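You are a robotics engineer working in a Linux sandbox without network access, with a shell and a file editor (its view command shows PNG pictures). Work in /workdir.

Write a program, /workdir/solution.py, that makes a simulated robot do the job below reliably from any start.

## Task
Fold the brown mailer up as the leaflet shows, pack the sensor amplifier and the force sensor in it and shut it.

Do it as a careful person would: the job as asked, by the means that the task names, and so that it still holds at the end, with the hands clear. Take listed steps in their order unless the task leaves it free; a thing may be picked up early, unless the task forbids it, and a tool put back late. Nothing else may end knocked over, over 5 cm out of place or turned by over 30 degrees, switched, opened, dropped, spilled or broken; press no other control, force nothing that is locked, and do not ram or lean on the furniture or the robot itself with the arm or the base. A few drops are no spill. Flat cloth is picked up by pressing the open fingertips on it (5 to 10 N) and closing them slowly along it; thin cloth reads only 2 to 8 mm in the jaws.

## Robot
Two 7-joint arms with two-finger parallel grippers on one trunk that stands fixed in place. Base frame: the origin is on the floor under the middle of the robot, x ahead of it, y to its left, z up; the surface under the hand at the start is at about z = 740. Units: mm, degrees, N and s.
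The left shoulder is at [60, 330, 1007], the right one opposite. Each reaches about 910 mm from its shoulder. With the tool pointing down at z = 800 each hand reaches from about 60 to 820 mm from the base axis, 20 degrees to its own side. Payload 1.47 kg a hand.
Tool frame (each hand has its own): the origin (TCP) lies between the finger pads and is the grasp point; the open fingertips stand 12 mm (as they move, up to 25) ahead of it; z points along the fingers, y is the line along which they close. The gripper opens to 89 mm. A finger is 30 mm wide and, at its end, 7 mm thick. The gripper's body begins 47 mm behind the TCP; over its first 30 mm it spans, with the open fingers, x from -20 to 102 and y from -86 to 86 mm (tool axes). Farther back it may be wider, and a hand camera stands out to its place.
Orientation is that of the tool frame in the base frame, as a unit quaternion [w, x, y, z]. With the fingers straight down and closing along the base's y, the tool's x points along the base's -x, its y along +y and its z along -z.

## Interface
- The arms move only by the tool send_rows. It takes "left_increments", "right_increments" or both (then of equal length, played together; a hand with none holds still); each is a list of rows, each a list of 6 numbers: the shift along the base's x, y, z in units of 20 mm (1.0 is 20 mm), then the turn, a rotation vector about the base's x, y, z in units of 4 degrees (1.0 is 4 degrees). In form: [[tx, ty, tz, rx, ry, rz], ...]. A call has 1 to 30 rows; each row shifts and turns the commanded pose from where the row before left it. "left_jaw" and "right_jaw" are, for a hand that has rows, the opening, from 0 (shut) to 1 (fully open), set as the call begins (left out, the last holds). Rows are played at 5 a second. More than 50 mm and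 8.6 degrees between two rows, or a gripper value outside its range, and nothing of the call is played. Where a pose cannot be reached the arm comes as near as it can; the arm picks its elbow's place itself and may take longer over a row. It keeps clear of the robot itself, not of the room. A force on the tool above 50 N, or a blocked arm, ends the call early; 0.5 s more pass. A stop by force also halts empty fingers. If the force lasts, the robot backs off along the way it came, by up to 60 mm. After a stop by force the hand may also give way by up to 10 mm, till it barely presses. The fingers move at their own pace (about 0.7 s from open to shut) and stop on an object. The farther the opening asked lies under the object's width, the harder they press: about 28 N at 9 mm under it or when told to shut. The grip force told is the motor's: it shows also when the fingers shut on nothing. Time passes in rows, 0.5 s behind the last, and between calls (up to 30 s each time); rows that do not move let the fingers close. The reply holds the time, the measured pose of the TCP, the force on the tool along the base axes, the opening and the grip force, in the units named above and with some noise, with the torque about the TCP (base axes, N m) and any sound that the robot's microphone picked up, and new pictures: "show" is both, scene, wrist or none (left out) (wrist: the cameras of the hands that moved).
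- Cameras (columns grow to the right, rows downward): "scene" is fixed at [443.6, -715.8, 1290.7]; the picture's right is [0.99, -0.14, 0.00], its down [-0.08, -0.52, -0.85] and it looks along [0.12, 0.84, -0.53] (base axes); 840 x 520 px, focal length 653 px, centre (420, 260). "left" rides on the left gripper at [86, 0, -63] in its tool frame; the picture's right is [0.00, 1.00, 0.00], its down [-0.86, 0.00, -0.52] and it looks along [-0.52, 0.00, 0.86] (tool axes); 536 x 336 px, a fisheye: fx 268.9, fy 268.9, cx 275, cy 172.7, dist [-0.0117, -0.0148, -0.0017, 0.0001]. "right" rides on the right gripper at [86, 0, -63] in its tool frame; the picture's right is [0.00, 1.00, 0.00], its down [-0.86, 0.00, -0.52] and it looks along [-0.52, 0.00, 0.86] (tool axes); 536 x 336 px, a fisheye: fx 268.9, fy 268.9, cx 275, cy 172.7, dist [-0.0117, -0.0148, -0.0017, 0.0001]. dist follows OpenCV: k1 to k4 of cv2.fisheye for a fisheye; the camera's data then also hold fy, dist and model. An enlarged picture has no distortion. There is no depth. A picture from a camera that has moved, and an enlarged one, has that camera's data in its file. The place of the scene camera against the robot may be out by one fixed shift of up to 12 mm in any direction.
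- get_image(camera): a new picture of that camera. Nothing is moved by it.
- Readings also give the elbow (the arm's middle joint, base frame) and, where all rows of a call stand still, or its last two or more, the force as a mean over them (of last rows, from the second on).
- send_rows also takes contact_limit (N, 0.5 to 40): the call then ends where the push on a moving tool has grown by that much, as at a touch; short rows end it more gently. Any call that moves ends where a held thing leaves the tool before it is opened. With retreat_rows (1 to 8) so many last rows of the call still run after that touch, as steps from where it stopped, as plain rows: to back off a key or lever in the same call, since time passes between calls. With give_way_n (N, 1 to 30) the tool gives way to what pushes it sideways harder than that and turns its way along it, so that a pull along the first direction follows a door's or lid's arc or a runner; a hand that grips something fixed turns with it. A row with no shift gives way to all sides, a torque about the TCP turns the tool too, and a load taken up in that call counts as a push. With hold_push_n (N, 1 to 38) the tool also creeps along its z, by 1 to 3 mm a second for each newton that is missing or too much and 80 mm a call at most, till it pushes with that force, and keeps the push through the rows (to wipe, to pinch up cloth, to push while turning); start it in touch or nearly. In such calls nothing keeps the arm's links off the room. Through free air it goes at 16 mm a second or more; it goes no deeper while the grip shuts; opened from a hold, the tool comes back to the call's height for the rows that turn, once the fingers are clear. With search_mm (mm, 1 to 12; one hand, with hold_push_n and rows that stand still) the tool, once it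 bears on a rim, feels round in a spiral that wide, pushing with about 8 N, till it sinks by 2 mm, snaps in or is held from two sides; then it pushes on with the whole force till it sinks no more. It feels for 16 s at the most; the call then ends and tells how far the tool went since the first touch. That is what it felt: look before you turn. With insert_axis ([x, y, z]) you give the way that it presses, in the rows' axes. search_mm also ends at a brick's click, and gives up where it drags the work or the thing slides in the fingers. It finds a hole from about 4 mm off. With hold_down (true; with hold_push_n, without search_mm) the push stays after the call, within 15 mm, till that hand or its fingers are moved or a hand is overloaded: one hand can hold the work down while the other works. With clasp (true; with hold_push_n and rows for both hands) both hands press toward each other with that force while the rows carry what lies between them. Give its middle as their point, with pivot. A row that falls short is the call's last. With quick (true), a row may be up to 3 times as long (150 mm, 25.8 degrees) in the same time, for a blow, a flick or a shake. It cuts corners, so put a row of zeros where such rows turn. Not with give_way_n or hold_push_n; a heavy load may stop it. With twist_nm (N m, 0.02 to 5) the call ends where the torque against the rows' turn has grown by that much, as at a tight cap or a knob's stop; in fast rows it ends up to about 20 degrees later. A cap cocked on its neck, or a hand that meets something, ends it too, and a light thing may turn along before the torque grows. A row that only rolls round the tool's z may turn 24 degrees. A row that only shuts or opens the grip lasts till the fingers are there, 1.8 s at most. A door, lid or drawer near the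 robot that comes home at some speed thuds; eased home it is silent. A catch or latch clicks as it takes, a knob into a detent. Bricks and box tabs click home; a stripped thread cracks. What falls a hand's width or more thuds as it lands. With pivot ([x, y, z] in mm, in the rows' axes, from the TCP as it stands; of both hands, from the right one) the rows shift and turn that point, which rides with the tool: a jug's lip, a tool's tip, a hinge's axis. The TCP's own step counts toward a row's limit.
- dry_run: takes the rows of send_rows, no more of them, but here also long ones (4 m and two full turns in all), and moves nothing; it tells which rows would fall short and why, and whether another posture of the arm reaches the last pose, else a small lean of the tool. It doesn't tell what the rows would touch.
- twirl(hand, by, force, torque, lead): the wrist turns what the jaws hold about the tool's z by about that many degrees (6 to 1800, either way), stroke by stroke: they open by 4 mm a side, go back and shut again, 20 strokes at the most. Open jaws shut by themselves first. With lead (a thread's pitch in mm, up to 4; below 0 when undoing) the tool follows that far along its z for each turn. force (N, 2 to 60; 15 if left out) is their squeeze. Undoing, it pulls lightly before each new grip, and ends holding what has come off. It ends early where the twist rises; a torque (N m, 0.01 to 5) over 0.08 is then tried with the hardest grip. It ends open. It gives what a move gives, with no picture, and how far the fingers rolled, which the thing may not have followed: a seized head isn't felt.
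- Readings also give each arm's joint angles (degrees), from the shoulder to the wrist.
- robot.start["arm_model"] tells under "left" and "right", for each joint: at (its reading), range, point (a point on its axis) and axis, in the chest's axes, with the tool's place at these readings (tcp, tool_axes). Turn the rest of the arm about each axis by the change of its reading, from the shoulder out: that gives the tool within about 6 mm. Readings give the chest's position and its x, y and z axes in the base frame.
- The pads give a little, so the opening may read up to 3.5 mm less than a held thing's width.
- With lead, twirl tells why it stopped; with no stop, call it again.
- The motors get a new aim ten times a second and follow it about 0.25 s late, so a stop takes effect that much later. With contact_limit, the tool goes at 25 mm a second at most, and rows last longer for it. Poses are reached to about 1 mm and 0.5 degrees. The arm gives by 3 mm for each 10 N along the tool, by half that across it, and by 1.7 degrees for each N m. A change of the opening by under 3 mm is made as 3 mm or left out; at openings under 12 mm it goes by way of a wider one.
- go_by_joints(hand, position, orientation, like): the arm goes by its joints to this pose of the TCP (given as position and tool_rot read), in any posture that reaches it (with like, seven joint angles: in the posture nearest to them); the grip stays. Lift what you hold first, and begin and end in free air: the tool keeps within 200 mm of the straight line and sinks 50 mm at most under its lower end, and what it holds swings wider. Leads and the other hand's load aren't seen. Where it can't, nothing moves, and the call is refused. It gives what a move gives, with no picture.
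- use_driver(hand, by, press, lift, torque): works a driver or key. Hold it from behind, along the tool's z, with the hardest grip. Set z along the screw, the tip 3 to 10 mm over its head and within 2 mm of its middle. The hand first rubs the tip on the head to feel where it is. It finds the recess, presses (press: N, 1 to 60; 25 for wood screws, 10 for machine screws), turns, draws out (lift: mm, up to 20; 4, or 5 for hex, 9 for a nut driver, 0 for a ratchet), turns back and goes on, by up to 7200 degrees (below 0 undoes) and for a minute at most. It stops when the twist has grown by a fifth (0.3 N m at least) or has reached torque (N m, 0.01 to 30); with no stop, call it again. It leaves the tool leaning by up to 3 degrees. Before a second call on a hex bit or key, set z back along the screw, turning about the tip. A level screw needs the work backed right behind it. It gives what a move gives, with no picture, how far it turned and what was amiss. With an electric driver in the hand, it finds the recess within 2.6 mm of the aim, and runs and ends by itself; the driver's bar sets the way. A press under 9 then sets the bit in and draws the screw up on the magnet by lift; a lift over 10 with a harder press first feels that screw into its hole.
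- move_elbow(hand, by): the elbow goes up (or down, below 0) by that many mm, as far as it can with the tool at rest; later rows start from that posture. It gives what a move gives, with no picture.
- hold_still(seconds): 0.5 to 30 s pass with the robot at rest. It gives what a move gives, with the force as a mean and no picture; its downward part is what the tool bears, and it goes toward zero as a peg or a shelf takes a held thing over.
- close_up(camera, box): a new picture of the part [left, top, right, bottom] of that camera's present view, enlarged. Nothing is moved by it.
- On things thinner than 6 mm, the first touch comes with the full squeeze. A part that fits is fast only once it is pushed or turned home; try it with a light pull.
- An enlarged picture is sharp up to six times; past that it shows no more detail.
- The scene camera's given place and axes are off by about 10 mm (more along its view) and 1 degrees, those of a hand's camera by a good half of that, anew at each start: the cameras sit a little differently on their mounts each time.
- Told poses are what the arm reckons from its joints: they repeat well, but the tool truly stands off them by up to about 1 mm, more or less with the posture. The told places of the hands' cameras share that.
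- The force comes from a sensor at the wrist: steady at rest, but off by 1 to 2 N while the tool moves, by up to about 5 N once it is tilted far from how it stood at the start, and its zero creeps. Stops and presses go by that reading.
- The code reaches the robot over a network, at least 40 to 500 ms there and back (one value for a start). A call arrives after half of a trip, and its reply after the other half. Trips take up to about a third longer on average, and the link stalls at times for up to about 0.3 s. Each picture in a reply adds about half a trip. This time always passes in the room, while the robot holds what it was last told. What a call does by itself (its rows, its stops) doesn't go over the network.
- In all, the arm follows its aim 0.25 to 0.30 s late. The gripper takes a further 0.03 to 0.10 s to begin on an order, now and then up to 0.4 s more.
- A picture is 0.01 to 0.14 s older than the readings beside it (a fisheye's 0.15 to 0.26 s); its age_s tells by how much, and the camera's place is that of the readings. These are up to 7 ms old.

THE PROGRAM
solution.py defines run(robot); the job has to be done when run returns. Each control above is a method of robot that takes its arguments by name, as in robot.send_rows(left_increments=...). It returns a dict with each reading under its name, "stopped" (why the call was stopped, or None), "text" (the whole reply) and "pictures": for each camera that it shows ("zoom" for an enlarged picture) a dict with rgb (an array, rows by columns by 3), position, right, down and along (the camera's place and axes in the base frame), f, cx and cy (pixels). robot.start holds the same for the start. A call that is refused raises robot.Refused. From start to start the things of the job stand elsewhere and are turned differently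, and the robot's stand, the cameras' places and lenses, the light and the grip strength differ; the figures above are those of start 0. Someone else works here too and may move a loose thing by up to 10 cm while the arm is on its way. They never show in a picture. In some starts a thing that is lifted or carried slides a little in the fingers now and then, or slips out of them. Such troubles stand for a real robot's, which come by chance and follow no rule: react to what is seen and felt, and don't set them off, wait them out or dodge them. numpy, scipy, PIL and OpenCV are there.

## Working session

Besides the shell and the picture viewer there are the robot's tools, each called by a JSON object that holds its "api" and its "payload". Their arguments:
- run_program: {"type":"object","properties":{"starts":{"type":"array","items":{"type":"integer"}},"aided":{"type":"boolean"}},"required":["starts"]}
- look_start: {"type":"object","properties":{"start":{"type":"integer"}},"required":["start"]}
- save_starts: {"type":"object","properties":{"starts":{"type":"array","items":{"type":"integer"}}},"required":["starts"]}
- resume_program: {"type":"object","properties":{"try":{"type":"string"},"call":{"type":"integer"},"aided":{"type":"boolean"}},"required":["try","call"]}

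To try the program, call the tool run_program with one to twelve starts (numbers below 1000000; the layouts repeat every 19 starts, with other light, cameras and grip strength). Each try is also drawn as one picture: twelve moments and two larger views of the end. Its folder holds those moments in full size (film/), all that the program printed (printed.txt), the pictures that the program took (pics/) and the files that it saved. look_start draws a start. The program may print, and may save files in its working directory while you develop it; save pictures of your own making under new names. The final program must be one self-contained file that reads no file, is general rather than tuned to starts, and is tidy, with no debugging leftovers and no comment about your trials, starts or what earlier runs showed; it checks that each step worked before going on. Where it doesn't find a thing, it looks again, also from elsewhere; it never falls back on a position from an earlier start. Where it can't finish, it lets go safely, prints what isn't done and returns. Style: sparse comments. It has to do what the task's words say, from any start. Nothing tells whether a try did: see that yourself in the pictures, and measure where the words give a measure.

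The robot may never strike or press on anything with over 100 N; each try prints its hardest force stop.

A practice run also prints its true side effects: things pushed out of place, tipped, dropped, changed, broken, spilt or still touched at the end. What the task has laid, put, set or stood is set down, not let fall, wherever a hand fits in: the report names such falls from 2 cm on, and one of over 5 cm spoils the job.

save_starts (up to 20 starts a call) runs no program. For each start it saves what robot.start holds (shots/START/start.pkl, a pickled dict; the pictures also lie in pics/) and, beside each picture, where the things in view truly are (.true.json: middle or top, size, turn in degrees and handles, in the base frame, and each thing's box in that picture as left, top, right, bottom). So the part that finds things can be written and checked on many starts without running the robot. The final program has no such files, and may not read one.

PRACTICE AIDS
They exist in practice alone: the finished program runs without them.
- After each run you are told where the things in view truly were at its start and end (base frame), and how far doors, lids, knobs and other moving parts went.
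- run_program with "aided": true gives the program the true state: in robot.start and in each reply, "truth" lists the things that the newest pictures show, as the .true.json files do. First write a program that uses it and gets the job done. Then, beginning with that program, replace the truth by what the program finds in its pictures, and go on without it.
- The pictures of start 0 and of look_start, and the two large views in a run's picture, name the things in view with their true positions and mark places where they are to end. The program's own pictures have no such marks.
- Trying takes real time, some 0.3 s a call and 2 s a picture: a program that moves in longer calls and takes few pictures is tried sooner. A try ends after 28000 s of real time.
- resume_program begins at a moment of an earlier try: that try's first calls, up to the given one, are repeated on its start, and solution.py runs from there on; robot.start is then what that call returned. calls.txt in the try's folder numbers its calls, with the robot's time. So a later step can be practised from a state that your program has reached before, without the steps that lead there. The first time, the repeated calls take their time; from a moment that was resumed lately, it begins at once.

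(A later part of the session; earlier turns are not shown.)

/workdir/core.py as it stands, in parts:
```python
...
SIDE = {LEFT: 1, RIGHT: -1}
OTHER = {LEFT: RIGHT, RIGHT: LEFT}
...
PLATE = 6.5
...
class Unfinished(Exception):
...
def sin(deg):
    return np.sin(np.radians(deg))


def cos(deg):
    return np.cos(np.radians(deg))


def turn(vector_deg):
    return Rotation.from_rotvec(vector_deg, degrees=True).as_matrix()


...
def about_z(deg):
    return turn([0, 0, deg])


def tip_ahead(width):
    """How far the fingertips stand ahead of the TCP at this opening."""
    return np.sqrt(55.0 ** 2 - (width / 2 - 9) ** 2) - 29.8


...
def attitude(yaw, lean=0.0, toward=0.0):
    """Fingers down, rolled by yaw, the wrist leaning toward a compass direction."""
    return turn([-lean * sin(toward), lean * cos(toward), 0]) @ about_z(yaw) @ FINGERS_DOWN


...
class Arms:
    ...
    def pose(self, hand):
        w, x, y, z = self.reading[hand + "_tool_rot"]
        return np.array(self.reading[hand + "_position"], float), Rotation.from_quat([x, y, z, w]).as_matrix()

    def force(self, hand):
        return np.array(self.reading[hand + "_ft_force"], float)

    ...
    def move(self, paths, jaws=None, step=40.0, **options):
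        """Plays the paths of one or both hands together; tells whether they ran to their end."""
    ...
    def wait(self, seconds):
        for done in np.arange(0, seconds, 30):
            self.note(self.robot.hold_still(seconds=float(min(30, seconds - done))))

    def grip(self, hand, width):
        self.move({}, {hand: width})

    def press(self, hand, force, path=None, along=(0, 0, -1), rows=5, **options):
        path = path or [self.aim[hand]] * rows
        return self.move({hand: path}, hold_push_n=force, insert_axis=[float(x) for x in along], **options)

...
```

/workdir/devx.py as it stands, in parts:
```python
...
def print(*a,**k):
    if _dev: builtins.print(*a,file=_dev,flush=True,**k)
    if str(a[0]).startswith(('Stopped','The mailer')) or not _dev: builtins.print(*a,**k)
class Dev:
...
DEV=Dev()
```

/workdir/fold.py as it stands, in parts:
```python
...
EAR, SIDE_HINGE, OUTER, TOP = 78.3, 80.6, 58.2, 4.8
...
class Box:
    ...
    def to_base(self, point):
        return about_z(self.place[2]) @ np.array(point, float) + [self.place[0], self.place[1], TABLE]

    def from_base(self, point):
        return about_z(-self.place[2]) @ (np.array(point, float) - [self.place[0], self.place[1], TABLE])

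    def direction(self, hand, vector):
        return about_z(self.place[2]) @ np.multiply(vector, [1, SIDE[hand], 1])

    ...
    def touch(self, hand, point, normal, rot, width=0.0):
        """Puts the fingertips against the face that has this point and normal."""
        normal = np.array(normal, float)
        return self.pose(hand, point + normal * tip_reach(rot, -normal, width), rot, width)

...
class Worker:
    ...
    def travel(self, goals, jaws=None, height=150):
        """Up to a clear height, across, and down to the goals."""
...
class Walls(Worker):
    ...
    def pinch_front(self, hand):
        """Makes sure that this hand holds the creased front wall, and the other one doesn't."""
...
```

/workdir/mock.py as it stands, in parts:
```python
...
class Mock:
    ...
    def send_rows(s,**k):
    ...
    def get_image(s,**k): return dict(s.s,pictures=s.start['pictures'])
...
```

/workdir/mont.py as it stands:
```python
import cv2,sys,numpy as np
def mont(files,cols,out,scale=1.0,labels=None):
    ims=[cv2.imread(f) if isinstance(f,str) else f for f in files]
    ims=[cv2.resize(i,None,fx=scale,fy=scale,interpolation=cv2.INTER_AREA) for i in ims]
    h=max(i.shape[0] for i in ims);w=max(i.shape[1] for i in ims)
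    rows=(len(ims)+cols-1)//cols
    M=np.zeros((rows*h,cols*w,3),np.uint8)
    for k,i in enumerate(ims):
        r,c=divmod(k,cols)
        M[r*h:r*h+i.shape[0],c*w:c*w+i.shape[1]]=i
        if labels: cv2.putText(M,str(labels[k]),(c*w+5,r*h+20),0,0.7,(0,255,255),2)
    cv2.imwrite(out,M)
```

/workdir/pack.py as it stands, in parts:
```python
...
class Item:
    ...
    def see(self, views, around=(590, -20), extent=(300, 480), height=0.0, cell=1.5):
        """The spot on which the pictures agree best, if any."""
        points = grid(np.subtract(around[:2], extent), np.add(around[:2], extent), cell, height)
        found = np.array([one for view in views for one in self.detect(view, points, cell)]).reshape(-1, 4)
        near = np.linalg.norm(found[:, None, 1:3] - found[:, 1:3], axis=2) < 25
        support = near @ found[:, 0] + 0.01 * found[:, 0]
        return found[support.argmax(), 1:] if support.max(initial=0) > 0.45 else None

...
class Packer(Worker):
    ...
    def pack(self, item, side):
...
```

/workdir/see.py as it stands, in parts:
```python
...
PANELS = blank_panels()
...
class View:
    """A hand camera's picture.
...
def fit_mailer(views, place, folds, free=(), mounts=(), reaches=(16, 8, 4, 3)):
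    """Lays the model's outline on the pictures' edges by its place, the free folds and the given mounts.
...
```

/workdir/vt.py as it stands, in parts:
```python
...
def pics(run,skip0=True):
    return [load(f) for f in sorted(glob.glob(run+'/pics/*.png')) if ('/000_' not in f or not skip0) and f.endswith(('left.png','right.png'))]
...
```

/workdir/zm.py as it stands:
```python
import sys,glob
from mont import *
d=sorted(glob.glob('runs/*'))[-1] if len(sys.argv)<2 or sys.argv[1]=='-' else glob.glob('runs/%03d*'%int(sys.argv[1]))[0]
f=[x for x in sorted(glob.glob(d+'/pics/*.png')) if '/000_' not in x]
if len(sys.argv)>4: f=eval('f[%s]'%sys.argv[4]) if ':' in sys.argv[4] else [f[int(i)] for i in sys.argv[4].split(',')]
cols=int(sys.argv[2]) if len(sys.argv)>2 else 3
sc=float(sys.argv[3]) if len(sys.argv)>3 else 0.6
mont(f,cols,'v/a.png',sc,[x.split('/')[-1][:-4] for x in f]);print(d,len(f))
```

View /workdir/runs/046_start14/film.png

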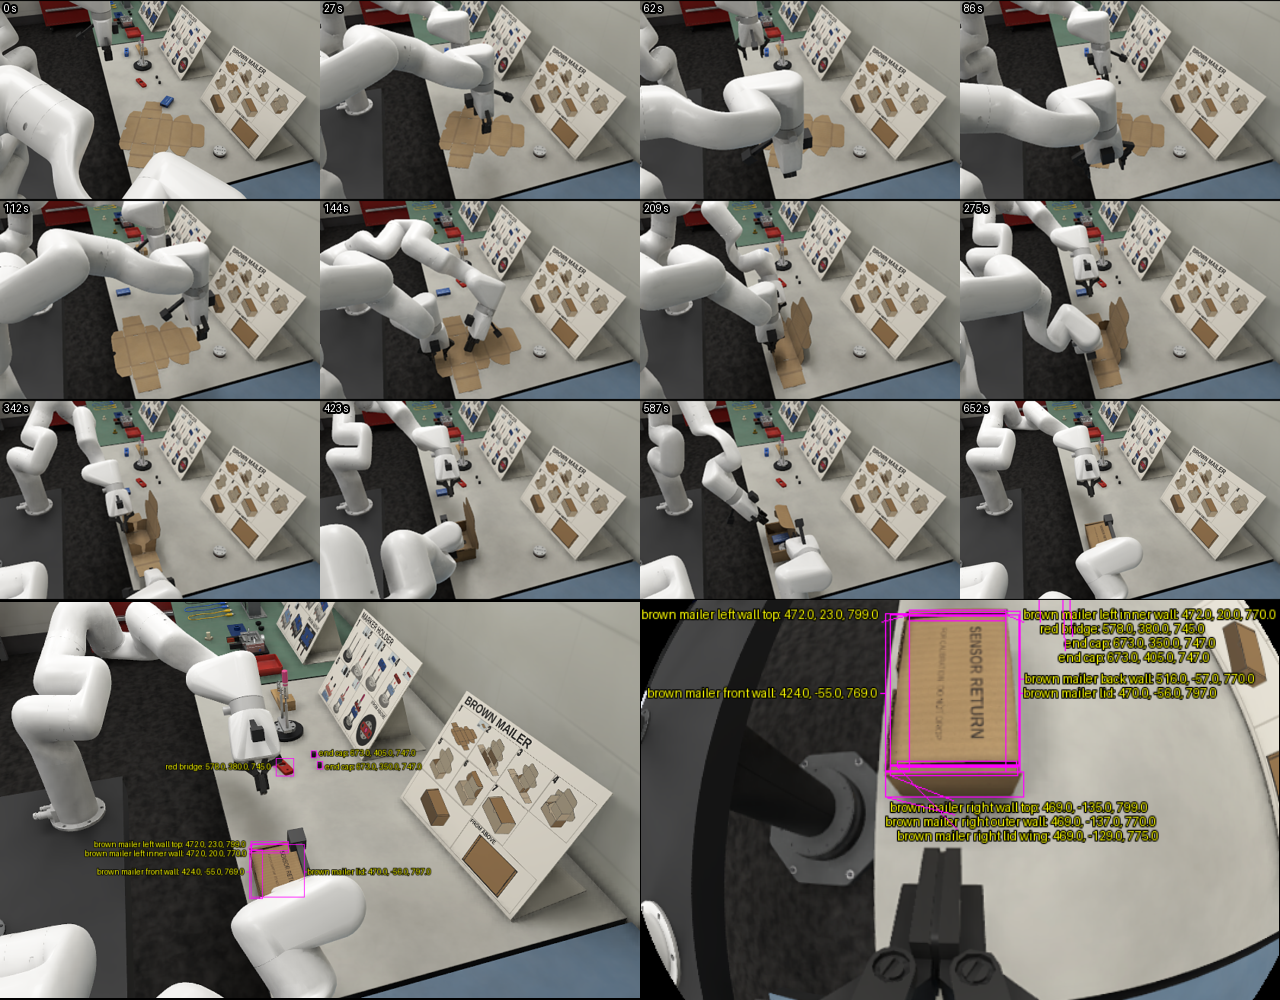

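```bash
cd /workdir && cat > ev.py <<'E'
from vt import *
import sys
def entries(run):
    L=[json.loads(l) for l in open(run+'/log.txt')];P=pics(run)
    C=[l.split() for l in open(run+'/calls.txt') if l[0].isdigit()]
    I=[int(c[0]) for c in C if c[-1]=='get_image'];at=dict(zip(I,P))
    for l in L:
        n=l['n'];l['pics']=[at[k] for k in (n-1,n) if k in at];l['last8']=[at[k] for k in I if k<=n][-8:]
        l['true']=np.array(l['true'])
    return L
def calib(L,mode):
    l=[l for l in L if not l['folds'] and len(l['pics'])==2][-1]
    M={h:np.zeros(7) for h in SIDE};V=[View(p,M[p['hand']]) for p in l['last8']]
    pl,_,q=fit_mailer(V,np.array(l['place']),{},mounts=list(M.values()))
    if mode==1: M={v.picture['hand']:v.mount+v.pose_error for v in V[4:6]}
    return M,pl-l['true'],V
if __name__=='__main__':
  for run in sys.argv[1:]:
    run=glob.glob('runs/'+run)[0];L=entries(run)
    for mode in (0,1):
        M,e,V=calib(L,mode);E={h:[] for h in SIDE};A={}
        for l in L:
            A.update({k:v for k,v in l['angles'].items()})
            if np.isnan(l['true'][0]) or 'back' not in l['folds'] or len(l['pics'])!=1 or 'right outer' in l['folds']: continue
            p=l['pics'][0];v=View(p,M[p['hand']]);f={k:x for k,x in A.items() if k in PANELS}
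            pl,fo,q=fit_mailer([v],np.array(l['place']),f,('back','lid'),reaches=(6,3,3))
            E[p['hand']].append(np.r_[pl-l['true'],fo['back']-f['back']])
        print(run[5:],mode,'flat',e,*[(h[0],np.mean(x,0)) for h,x in E.items() if x])
    print('      own',*[v.pose_error[:6] for v in V[4:6]])
E
python3 ev.py '043*' 045_start9 045_start13 045_start17 045_start18 046_start4 046_start14 2>&1 | sed 's/array//g'
```

```text
043_start2 0 flat [ 1.41 -0.83  0.37] ('l', ([ 0.03, -0.85,  0.3 ,  0.36])) ('r', ([1.32, 1.13, 0.3 , 0.33]))
043_start2 1 flat [ 1.41 -0.83  0.37] ('l', ([ 1.28, -0.37,  0.32,  0.49])) ('r', ([0.85, 0.07, 0.34, 0.27]))
      own [-0.05 -0.15 -0.02 -0.7   0.82  0.02] [-0.06 -0.11 -0.03 -0.44  0.92  0.3 ]
045_start9 0 flat [ 0.44 -0.66  0.59] ('l', ([-0.67, -1.23,  0.48,  0.54]))
045_start9 1 flat [ 0.44 -0.66  0.59] ('l', ([ 1.02, -0.91,  0.52,  0.82]))
      own [ 0.08 -0.23  0.02 -0.65  0.58  0.53] [-0.02 -0.19 -0.04 -0.92  0.81  0.18]
045_start13 0 flat [ 1.2  -0.69 -0.15] ('l', ([ 2.37, -1.39,  0.12,  0.75]))
045_start13 1 flat [ 1.2  -0.69 -0.15] ('l', ([ 1.24, -1.11,  0.04,  0.78]))
      own [-0.02  0.1   0.07  0.65  0.38  0.39] [0.05 0.16 0.01 0.4  0.49 0.25]
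045_start17 0 flat [ 0.61 -0.28 -0.02] ('l', ([1.  , 0.21, 0.26, 0.86]))
045_start17 1 flat [ 0.61 -0.28 -0.02] ('l', ([ 1.18, -0.19,  0.22,  0.95]))
      own [ 0.07 -0.04  0.06 -0.05 -0.13  0.42] [-0.04 -0.1  -0.02 -0.32  0.02  0.46]
045_start18 0 flat [ 0.32 -0.34 -0.17] ('l', ([ 1.58, -1.63, -0.1 ,  0.93]))
045_start18 1 flat [ 0.32 -0.34 -0.17] ('l', ([ 0.68, -1.2 , -0.19,  0.99]))
      own [0.03 0.05 0.09 0.59 0.56 0.15] [ 0.04  0.2  -0.    0.43  0.67  0.32]
046_start4 0 flat [ 0.01 -0.33 -0.15] ('l', ([ 0.03, -2.24, -0.02,  0.42])) ('r', ([-0.25,  1.88,  0.2 ,  0.25]))
046_start4 1 flat [ 0.01 -0.33 -0.15] ('l', ([-0.14, -0.94, -0.05,  0.45])) ('r', ([0.47, 0.71, 0.17, 0.39]))
      own [-0.07 -0.02  0.03  0.26  1.17  0.1 ] [0.   0.14 0.   0.07 1.2  0.15]
046_start14 0 flat [ 0.86 -0.67 -0.08] ('l', ([ 1.73, -1.1 ,  0.06,  0.65])) ('r', ([ 0.8 ,  0.49, -0.03,  0.5 ]))
046_start14 1 flat [ 0.86 -0.67 -0.08] ('l', ([ 1.02, -1.31, -0.04,  0.7 ])) ('r', ([ 1.42,  0.48, -0.05,  0.63]))
      own [ 0.06  0.04  0.11  0.39 -0.01  0.28] [ 0.08  0.08 -0.    0.23  0.29  0.42]
```

```bash
cd /workdir && cat > ex.sh <<'E'
# sh ex.sh xN.py [first last rundir]
cat core.py see.py fold.py lid.py pack.py job.py devx.py $1 > solution.py
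if [ -n "$2" ]; then echo "Dev.FIRST,Dev.LAST=$2,$3" >> solution.py; fi
if [ -n "$4" ]; then echo "Dev.STATE='$(cat $4/state$2.txt)'" >> solution.py; python3 -c "
import pickle,base64;print('resume at call',pickle.loads(base64.b64decode(open('$4/state$2.txt').read()))['n'])"; fi
python3 -m pyflakes solution.py 2>/dev/null | grep -v redefinition; python3 -c "import solution"
E
cat >> devx.py <<'E'
def ang(tag,hand,names=('outer wall','wall top','inner wall')):
    s=DEV;s.fresh={};want=['brown mailer '+hand+' '+n for n in names]+['brown mailer back wall']
    for c in (OTHER[hand],'scene',hand):
        s.get_image(camera=c)
        if all(w in s.fresh for w in want[:-1]): break
    p,R=s.a.pose(hand);w=s.a.width(hand);q=s.box.from_base(p+tip_ahead(w)*R[:,2])
    print('  ',tag,[s.fresh[w]['now'] if w in s.fresh else None for w in want],q,'F',about_z(-s.box.place[2])@s.a.force(hand),'w',w,'g',s.a.reading[hand+'_grasp_force'])
E
cat > x2.py <<'E'
def roll_start(self,hand):
        arms, box, other = self.arms, self.box, OTHER[hand]
        steep = attitude(0, 48, 90)
        def chain(outer, inner, radius=36):
            top = np.array([0, SIDE_HINGE + OUTER * cos(outer) + TOP * cos((outer + inner) / 2), OUTER * sin(outer) + TOP * sin((outer + inner) / 2)])
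            return top + radius * np.array([0, cos(inner), sin(inner)]), np.array([0, sin(inner), -cos(inner)])
        def fork(point, lean, width, finger=-1):
            return box.pose(hand, point, turn([0, -10, 0]) @ attitude(0, lean, 90), width, finger)
        def lead(outer, inner, lean, width):
            point, normal = chain(outer, inner)
            return fork(point + normal + [0, PLATE * abs(normal[1]), 0], lean, width)
        self.pinch_front(other)
        upright = arms.aim[other]
        pivot, tilt = box.to_base([0, -SIDE[hand] * SIDE_HINGE, 0]), turn(box.direction(hand, [12 * SIDE[hand], 0, 0]))
        self.travel({hand: box.pose(hand, (0, 225, 12), steep)}, {hand: 0}, 60)
        arms.move({other: (pivot + tilt @ (upright[0] - pivot), tilt @ upright[1])}, step=15)
        arms.move({hand: box.pose(hand, (0, 180, 12), steep)}, step=20)
        arms.move({other: upright}, step=15)
        arms.move({hand: [box.touch(hand, *chain(outer, 1.8 * outer), steep) for outer in (20, 30, 40, 50)]})
        arms.move({hand: lead(50, 90, 45, 28)}, {hand: 28})
        arms.move({hand: lead(50, 90, 45, 56)}, {hand: 56})
        arms.move({hand: [lead(62, 112, 42, 56), lead(74, 135, 38, 56), lead(84, 158, 32, 56), fork((0, 38, 61), 25, 56)]}, step=20)
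        ang('lead',hand)
        for v, z, lean, width in ((37, 46, 16, 51), (42, 30, 8, 43), (50, 18, 2, 33), (58, 13, 0, 24)):
            arms.move({hand: fork((0, v, z), lean, width)}, {hand: width}, step=10)
            ang('w%d'%width,hand)
        return fork
def roll_side(self,hand):
        arms, box = self.arms, self.box
        fork=roll_start(self,hand)
        arms.move({hand: fork((0, 77.5, 14), 0, 6, 0)}, {hand: 0})
        arms.wait(0.5);ang('pinch',hand)
        arms.press(hand, 24, rows=8);ang('press',hand)
        arms.press(hand, 3)
        arms.grip(hand, 9);ang('w9',hand)
        arms.move({hand: fork((0, 78, 30), 0, 9, 0)},step=8);ang('up',hand)
        arms.grip(hand,0);ang('pinch',hand)
        arms.move({hand: fork((0, 78, 8), 0, 6, 0)},step=4,contact_limit=40);ang('slide',hand)
        arms.press(hand, 3)
        arms.grip(hand, 9);ang('w9',hand)
        arms.grip(hand, 14);ang('w14',hand)
        raise Unfinished('x')
Walls.roll_side=roll_side
E
sh ex.sh x2.py 3 3 runs/046_start4
```

```text
resume at call 305
```

{"api": "resume_program", "payload": {"try": "046_start4", "call": 305, "aided": true}}

```text
start 4: the program ran to its end; ended at 609 s after 46 calls; force stops 1, the hardest at 50 N; side effects: mailer front is still touched; picture: runs/047_start4/film.png
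truly, at the start (base frame, mm): brown mailer middle [490.0, -86.0, 741.0], turned -130.0 degrees; sensor amplifier middle [556.0, 241.0, 748.0], turned 156.0 degrees; brown mailer inside top [493.0, -88.0, 742.0], turned -130.0 degrees; force sensor middle [544.0, -281.0, 751.0], turned 60.0 degrees; brown mailer left front ear middle [496.0, 37.0, 741.0], turned to -0.0 degrees (shut 90.0, open 0.0); brown mailer front wall middle [432.0, -38.0, 741.0], turned to 0.0 degrees (shut 90.0, open 0.0); brown mailer left wall top middle [580.0, 23.0, 741.0], turned to -0.0 degrees (shut 90.0, open 0.0); brown mailer left inner wall middle [599.0, 47.0, 741.0], turned to -0.0 degrees (shut 90.0, open 0.0); brown mailer left outer wall middle [560.0, -1.0, 741.0], turned to -0.0 degrees (shut 90.0, open 0.0); brown mailer right wall top middle [400.0, -195.0, 741.0], turned to -0.0 degrees (shut 90.0, open 0.0); brown mailer right inner wall middle [380.0, -218.0, 741.0], turned to -0.0 degrees (shut 90.0, open 0.0); brown mailer right outer wall middle [420.0, -170.0, 741.0], turned to -0.0 degrees (shut 90.0, open 0.0); brown mailer right back ear middle [483.0, -208.0, 741.0], turned to 0.0 degrees (shut 90.0, open 0.0); brown mailer right front ear middle [371.0, -115.0, 741.0], turned to 0.0 degrees (shut 90.0, open 0.0); brown mailer right lid wing middle [545.0, -253.0, 741.0], turned to -0.0 degrees (shut 90.0, open 0.0); red bridge middle [528.0, 380.0, 745.0], turned -75.0 degrees
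truly, at the end (base frame, mm): brown mailer middle [471.0, -53.0, 741.0], turned -91.0 degrees; brown mailer inside top [475.0, -53.0, 742.0], turned -91.0 degrees; force sensor middle [639.0, -265.0, 749.0], turned 66.0 degrees; brown mailer right inner wall middle [470.0, -129.0, 772.0], turned to 100.7 degrees (shut 90.0, open 0.0); brown mailer right outer wall middle [470.0, -134.0, 771.0], turned to 89.6 degrees (shut 90.0, open 0.0); brown mailer right front ear middle [442.0, -131.0, 770.0], turned to 89.4 degrees (shut 90.0, open 0.0); brown mailer right wall top middle [470.0, -132.0, 800.0], turned to 78.5 degrees (shut 90.0, open 0.0); brown mailer right back ear middle [501.0, -132.0, 772.0], turned to 89.4 degrees (shut 90.0, open 0.0); brown mailer left front ear middle [444.0, 29.0, 769.0], turned to 81.8 degrees (shut 90.0, open 0.0); brown mailer front wall middle [424.0, -52.0, 770.0], turned to 87.2 degrees (shut 90.0, open 0.0); brown mailer left back ear middle [503.0, 28.0, 771.0], turned to 82.4 degrees (shut 90.0, open 0.0); brown mailer back wall middle [522.0, -54.0, 770.0], turned to 80.1 degrees (shut 90.0, open 0.0); brown mailer left outer wall middle [472.0, 57.0, 741.0], turned to 0.7 degrees (shut 90.0, open 0.0); brown mailer right lid wing middle [533.0, -147.0, 843.0], turned to 1.4 degrees (shut 90.0, open 0.0); brown mailer left wall top middle [473.0, 88.0, 742.0], turned to 1.0 degrees (shut 90.0, open 0.0); brown mailer lid middle [535.0, -53.0, 843.0], turned to -0.1 degrees (shut 90.0, open 0.0)
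truly, parts that move: brown mailer left front ear turns from 90 (shut) to 0 (open) degrees: -0 at the start, -4.4 to 144.4 on the way, 81.8 at the end; brown mailer front wall turns from 90 (shut) to 0 (open) degrees: 0 at the start, -32.2 to 141.5 on the way, 87.2 at the end; brown mailer left wall top turns from 90 (shut) to 0 (open) degrees: -0 at the start, -0 to 2.1 on the way, 1 at the end; brown mailer left inner wall turns from 90 (shut) to 0 (open) degrees: -0 at the start, -0 to 0.2 on the way, 0.2 at the end; brown mailer left outer wall turns from 90 (shut) to 0 (open) degrees: -0 at the start, -2.7 to 11.1 on the way, 0.7 at the end; brown mailer right wall top turns from 90 (shut) to 0 (open) degrees: -0 at the start, -0 to 82.5 on the way, 78.5 at the end; brown mailer right inner wall turns from 90 (shut) to 0 (open) degrees: -0 at the start, -0 to 111.5 on the way, 100.7 at the end; brown mailer right outer wall turns from 90 (shut) to 0 (open) degrees: -0 at the start, -3 to 90.4 on the way, 89.6 at the end
Stopped because x. Not done: rolling the side walls over.
```

```bash
cd /workdir && cat $(ls -d runs/* | tail -1)/dev.txt | cut -c1-200
```

```text
== 3 roll_sides #305 t551 gap 999 slack 999
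#311 [471.5 -50.8  -1. ] err [ 0.6  2.3 -0.1] q0.94 back 84/83 lid -1/-0
     Lbe 82 Lfe 82 Rbe 82 Rfe 84 Rwing 2 front 87
#314 [471.4 -50.8  -1. ] err [ 0.5  2.4 -0.1] q0.93 back 84/83 lid -1/-0
   lead [90.3, 75.3, 15.8, 79.1] [  2.4 -63.2  50.1] F [ 0.5 -0.9  2.2] w 56.1 g 0.1
   w51 [90.2, 77.6, 33.0, 79.4] [  1.9 -61.5  39.4] F [ 1.  -0.8  1.4] w 51.1 g 0.6
   w43 [89.6, 80.2, 50.6, 79.6] [  0.3 -63.   27.4] F [1.4 0.7 0.7] w 43.1 g 0.8
   w33 [89.6, 82.3, 67.0, 79.8] [  1.  -67.2  18.2] F [ 1.6 -1.9  2.1] w 31.6 g 1.1
   w24 [89.9, 80.9, 77.7, 79.9] [  0.2 -70.3  13.6] F [ 0.8 -2.9  2.4] w 25.1 g 2.0
   pinch [90.1, 72.5, 107.7, 80.1] [  0.5 -79.   13.5] F [ 2.1 -4.8  2.4] w 6.5 g 27.8
   press [90.4, 72.6, 107.7, 80.1] [  0.6 -78.6  13.5] F [-3.2 -9.6 24.2] w 6.5 g 28.0
   w9 [90.2, 71.8, 104.7, 80.0] [  0.6 -78.1  13.1] F [ 1.6 -2.7  0.6] w 9.3 g 1.8
   up [90.2, 68.4, 107.0, 79.8] [ -0.4 -78.6  28.7] F [ 1.8 -3.5 -2.6] w 9.6 g 2.4
   pinch [89.9, 68.6, 111.5, 79.8] [ -0.2 -79.4  28.9] F [ 1.8 -4.1  0.6] w 6.5 g 18.7
   slide [90.0, 80.9, 99.6, 79.9] [  3.6 -77.5   9.8] F [ 1.7 -9.3 29.2] w 6.8 g 20.3
   w9 [89.6, 78.5, 100.7, 80.1] [ -1.9 -78.1   7.3] F [ 2.5 -2.3  1.2] w 9.6 g 1.2
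   w14 [89.6, 78.5, 100.7, 80.1] [ -2.6 -77.5   7.1] F [1.2 0.  0.7] w 13.6 g 0.0
Stopped because x. Not done: rolling the side walls over.
```

```bash
cd /workdir; sed -n '366,374p' runs/046_start4/calls.txt; cat > solution.py <<'E'
def run(robot):
    s=robot.start
    print([l for l in s['text'].split('\n') if not l.startswith('chest')])
    robot.get_image(camera='scene');robot.get_image(camera='left');robot.get_image(camera='right')
    r=robot.send_rows(right_increments=[[0,.25,0,0,0,0]]*9,contact_limit=8)
    print(r['text'])
    robot.get_image(camera='scene')
E
```

```text
366 655.2 s send_rows
367 656.5 s hold_still
368 656.7 s get_image
369 660.9 s send_rows
370 662.1 s send_rows
371 663.3 s send_rows
372 664.4 s send_rows
373 666.4 s send_rows
374 667.5 s send_rows
```

{"api": "resume_program", "payload": {"try": "046_start4", "call": 370}}

```text
start 4: the program ran to its end; ended at 665 s after 5 calls; force stops 0; side effects: mailer front is still touched; picture: runs/048_start4/film.png
truly, at the start (base frame, mm): brown mailer middle [490.0, -86.0, 741.0], turned -130.0 degrees; sensor amplifier middle [556.0, 241.0, 748.0], turned 156.0 degrees; brown mailer inside top [493.0, -88.0, 742.0], turned -130.0 degrees; force sensor middle [544.0, -281.0, 751.0], turned 60.0 degrees; brown mailer left front ear middle [496.0, 37.0, 741.0], turned to -0.0 degrees (shut 90.0, open 0.0); brown mailer front wall middle [432.0, -38.0, 741.0], turned to 0.0 degrees (shut 90.0, open 0.0); brown mailer left wall top middle [580.0, 23.0, 741.0], turned to -0.0 degrees (shut 90.0, open 0.0); brown mailer left inner wall middle [599.0, 47.0, 741.0], turned to -0.0 degrees (shut 90.0, open 0.0); brown mailer left outer wall middle [560.0, -1.0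, 741.0], turned to -0.0 degrees (shut 90.0, open 0.0); brown mailer right wall top middle [400.0, -195.0, 741.0], turned to -0.0 degrees (shut 90.0, open 0.0); brown mailer right inner wall middle [380.0, -218.0, 741.0], turned to -0.0 degrees (shut 90.0, open 0.0); brown mailer right outer wall middle [420.0, -170.0, 741.0], turned to -0.0 degrees (shut 90.0, open 0.0); brown mailer right back ear middle [483.0, -208.0, 741.0], turned to 0.0 degrees (shut 90.0, open 0.0); brown mailer right front ear middle [371.0, -115.0, 741.0], turned to 0.0 degrees (shut 90.0, open 0.0); brown mailer right lid wing middle [545.0, -253.0, 741.0], turned to -0.0 degrees (shut 90.0, open 0.0); red bridge middle [528.0, 380.0, 745.0], turned -75.0 degrees
truly, at the end (base frame, mm): brown mailer middle [472.0, -51.0, 758.0], turned -91.0 degrees; sensor amplifier middle [423.0, 320.0, 748.0], turned -180.0 degrees; brown mailer inside top [476.0, -51.0, 759.0], turned -91.0 degrees; force sensor middle [639.0, -265.0, 749.0], turned 66.0 degrees; brown mailer left front ear middle [445.0, 34.0, 769.0], turned to 81.7 degrees (shut 90.0, open 0.0); brown mailer front wall middle [424.0, -45.0, 786.0], turned to 86.7 degrees (shut 90.0, open 0.0); brown mailer left back ear middle [504.0, 34.0, 771.0], turned to 82.4 degrees (shut 90.0, open 0.0); brown mailer left outer wall middle [473.0, 57.0, 741.0], turned to 12.0 degrees (shut 90.0, open 0.0); brown mailer left wall top middle [473.0, 88.0, 741.0], turned to 0.8 degrees (shut 90.0, open 0.0); brown mailer back wall middle [523.0, -46.0, 786.0], turned to 79.8 degrees (shut 90.0, open 0.0); brown mailer left lid wing middle [537.0, 61.0, 838.0], turned to 0.0 degrees (shut 90.0, open 0.0); brown mailer lid middle [536.0, -30.0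, 857.0], turned to -0.3 degrees (shut 90.0, open 0.0); brown mailer right front ear middle [443.0, -124.0, 803.0], turned to 83.8 degrees (shut 90.0, open 0.0); brown mailer left inner wall middle [473.0, 119.0, 741.0], turned to 0.2 degrees (shut 90.0, open 0.0); brown mailer right wall top middle [471.0, -156.0, 829.0], turned to 45.7 degrees (shut 90.0, open 0.0); brown mailer right inner wall middle [471.0, -128.0, 836.0], turned to 63.2 degrees (shut 90.0, open 0.0)
truly, parts that move: brown mailer left front ear turns from 90 (shut) to 0 (open) degrees: -0 at the start, -0 to 81.9 on the way, 81.7 at the end; brown mailer front wall turns from 90 (shut) to 0 (open) degrees: 0 at the start, 0 to 87.9 on the way, 86.7 at the end; brown mailer left wall top turns from 90 (shut) to 0 (open) degrees: -0 at the start, -0 to 1.1 on the way, 0.8 at the end; brown mailer left inner wall turns from 90 (shut) to 0 (open) degrees: -0 at the start, -0 to 0.2 on the way, 0.2 at the end; brown mailer left outer wall turns from 90 (shut) to 0 (open) degrees: -0 at the start, -0 to 12 on the way, 12 at the end; brown mailer right wall top turns from 90 (shut) to 0 (open) degrees: -0 at the start, -0 to 81.2 on the way, 45.7 at the end; brown mailer right inner wall turns from 90 (shut) to 0 (open) degrees: -0 at the start, -0 to 106.9 on the way, 63.2 at the end; brown mailer right outer wall turns from 90 (shut) to 0 (open) degrees: -0 at the start, -0 to 91 on the way, 50 at the end
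['clock: 662.1', 'left_position: [423.1, 8.7, 803.6]', 'left_tool_rot: [-0.257, -0.643, 0.658, -0.295]', 'left_ft_force: [-0.4, -0.2, 0.3]', 'left_ft_torque: [0.06, -0.09, 0.05]', 'left_gripper_width: 1.9', 'left_grasp_force: 24.7', 'left_joint angles: [-43.5, 49.3, 67.1, 145.6, -13.5, -2.1, -69.0]', 'left_elbow: [263.8, 457.1, 1182.0]', 'right_position: [470.7, -293.4, 776.3]', 'right_tool_rot: [0.005, 0.006, 0.917, 0.399]', 'right_ft_force: [-1.2, -0.3, 18.4]', 'right_ft_torque: [-0.72, 0.3, -0.02]', 'right_gripper_width: 30.4', 'right_grasp_force: 11.1', 'right_joint angles: [-97.2, 95.5, 78.5, 131.0, -59.0, 60.8, -157.8]', 'right_elbow: [74.0, -625.0, 968.0]', "left joints allow a turn about the tool's z of: [150.0, -310.0]", 'stops so far: 1, the hardest at 50 N']
clock: 664.3
left_position: [423.0, 8.5, 803.3]
left_tool_rot: [-0.257, -0.643, 0.658, -0.295]
left_ft_force: [-0.7, -0.2, 0.3]
left_ft_torque: [0.09, -0.09, 0.07]
left_gripper_width: 1.9
left_grasp_force: 24.5
left_joint angles: [-43.4, 49.3, 67.1, 145.6, -13.5, -2.1, -69.0]
left_elbow: [263.9, 457.0, 1182.8]
right_position: [471.2, -293.2, 775.8]
right_tool_rot: [0.006, 0.009, 0.92, 0.392]
right_ft_force: [0.8, -1.1, 2.7]
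right_ft_torque: [-0.14, 0.12, 0.11]
right_gripper_width: 30.4
right_grasp_force: 11.3
right_joint angles: [-97.0, 94.8, 78.5, 131.4, -59.5, 60.2, -157.0]
right_elbow: [75.1, -625.0, 971.9]
right joints allow a turn about the tool's z of: [360.0, -20.0]
chest position: [0.0, 0.1, 1007.1]
chest axes: [[1.0, 0.0, 0.0001], [0.0, 1.0, 0.0], [-0.0001, 0.0, 1.0]]
stops so far: 1, the hardest at 50 N
stopped in row 3 (right hand): the force on the tool changed by as much as was asked; the commanded pose now lies on the row's line, as far along as the tool got
```

```bash
cd /workdir && python3 zm.py - 2 1.0
```

```text
runs/048_start4 4
```

View /workdir/v/a.png

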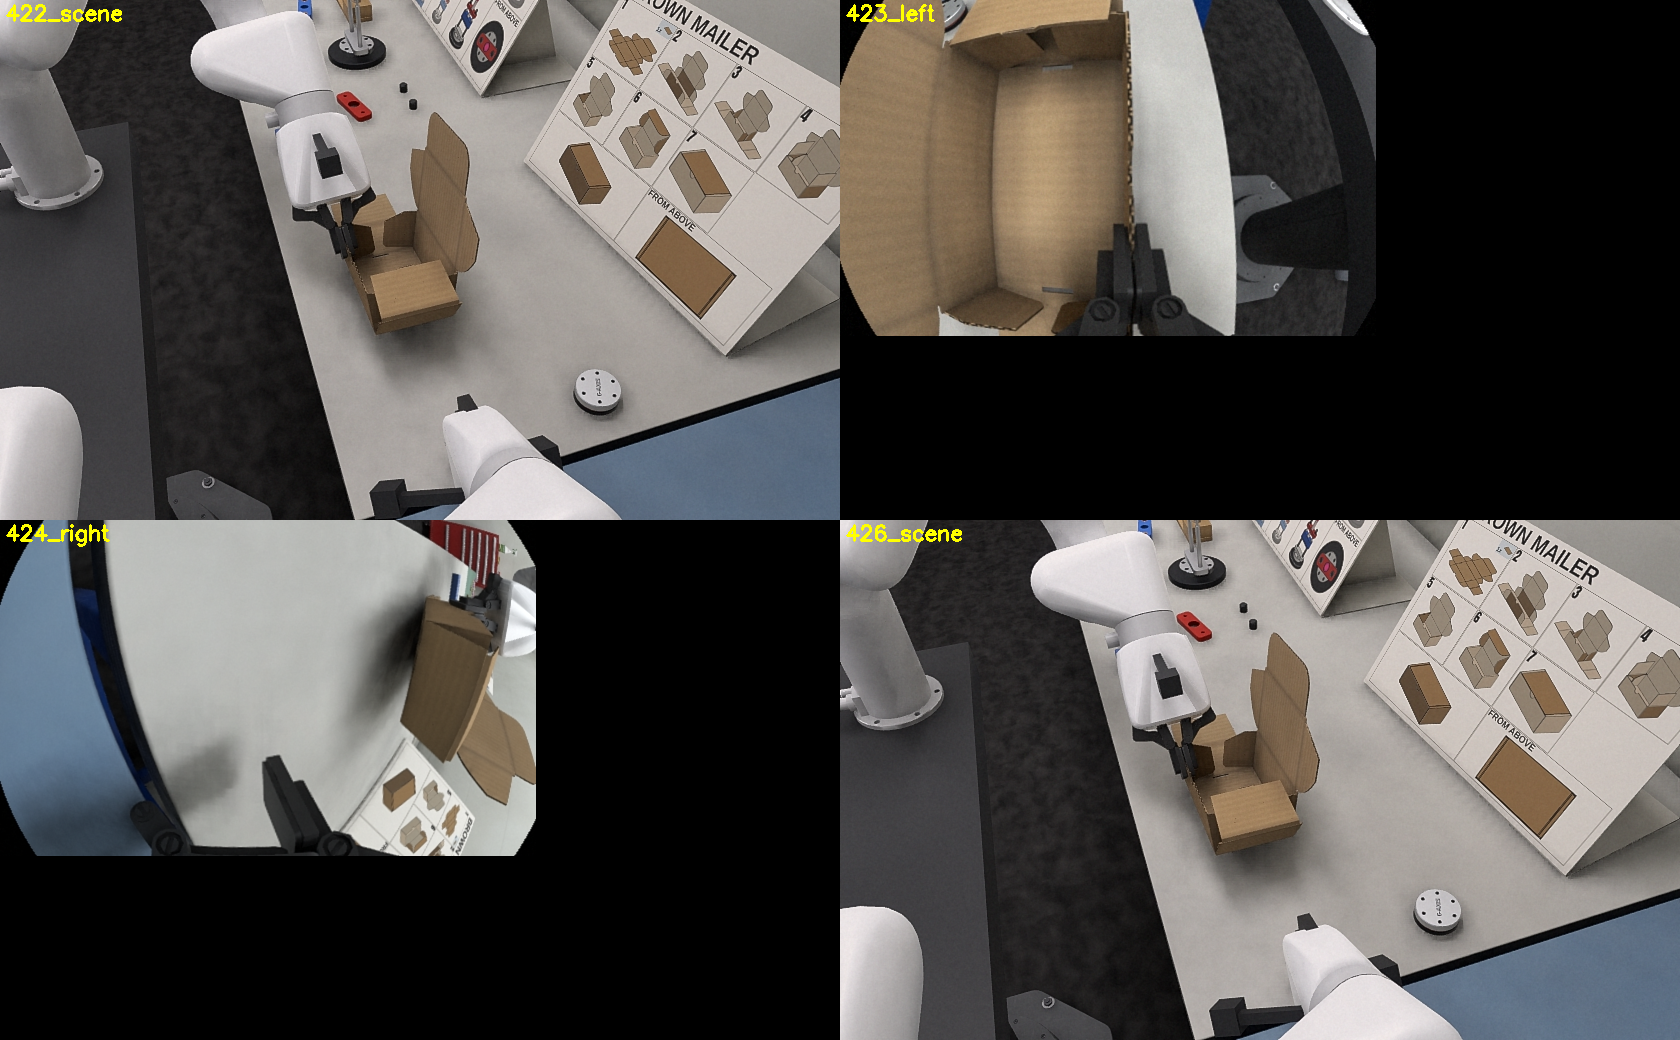

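```bash
cd /workdir; ls; wc -l core.py see.py fold.py lid.py pack.py job.py devx.py; cat rp.sh ex.sh
```

```text
core.py
dev.py
devx.py
e1.py
e10.py
e2.py
e3.py
e4.py
e5.py
e6.py
e7.py
e8.py
e9.py
ev.py
ex.sh
fold.py
geo.py
gr.py
job.py
lay.py
lid.py
mk.py
mock.py
model.py
mont.py
old
outl.py
pack.py
pics
rect.py
rp.sh
runs
see.py
shots
solution.py
start0
t1.py
t2.py
t3.py
t4.py
t5.py
t6.py
t7.py
t8.py
t9.py
truth.json
v
vt.py
x1.py
x2.py
zm.py
  205 core.py
  331 see.py
  325 fold.py
   85 lid.py
  159 pack.py
  151 job.py
  114 devx.py
 1370 total
# sh rp.sh [first last [rundir]] : development build
cat core.py see.py fold.py lid.py pack.py job.py devx.py > solution.py
if [ -n "$1" ]; then echo "Dev.FIRST,Dev.LAST=$1,$2" >> solution.py; fi
if [ -n "$3" ]; then echo "Dev.STATE='$(cat $3/state$1.txt)'" >> solution.py; python3 -c "
import pickle,base64;print('resume at call',pickle.loads(base64.b64decode(open('$3/state$1.txt').read()))['n'])"; fi
python3 -m pyflakes solution.py 2>/dev/null; python3 -c "import solution"
# sh ex.sh xN.py [first last rundir]
cat core.py see.py fold.py lid.py pack.py job.py devx.py $1 > solution.py
if [ -n "$2" ]; then echo "Dev.FIRST,Dev.LAST=$2,$3" >> solution.py; fi
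if [ -n "$4" ]; then echo "Dev.STATE='$(cat $4/state$2.txt)'" >> solution.py; python3 -c "
import pickle,base64;print('resume at call',pickle.loads(base64.b64decode(open('$4/state$2.txt').read()))['n'])"; fi
python3 -m pyflakes solution.py 2>/dev/null | grep -v redefinition; python3 -c "import solution"
```

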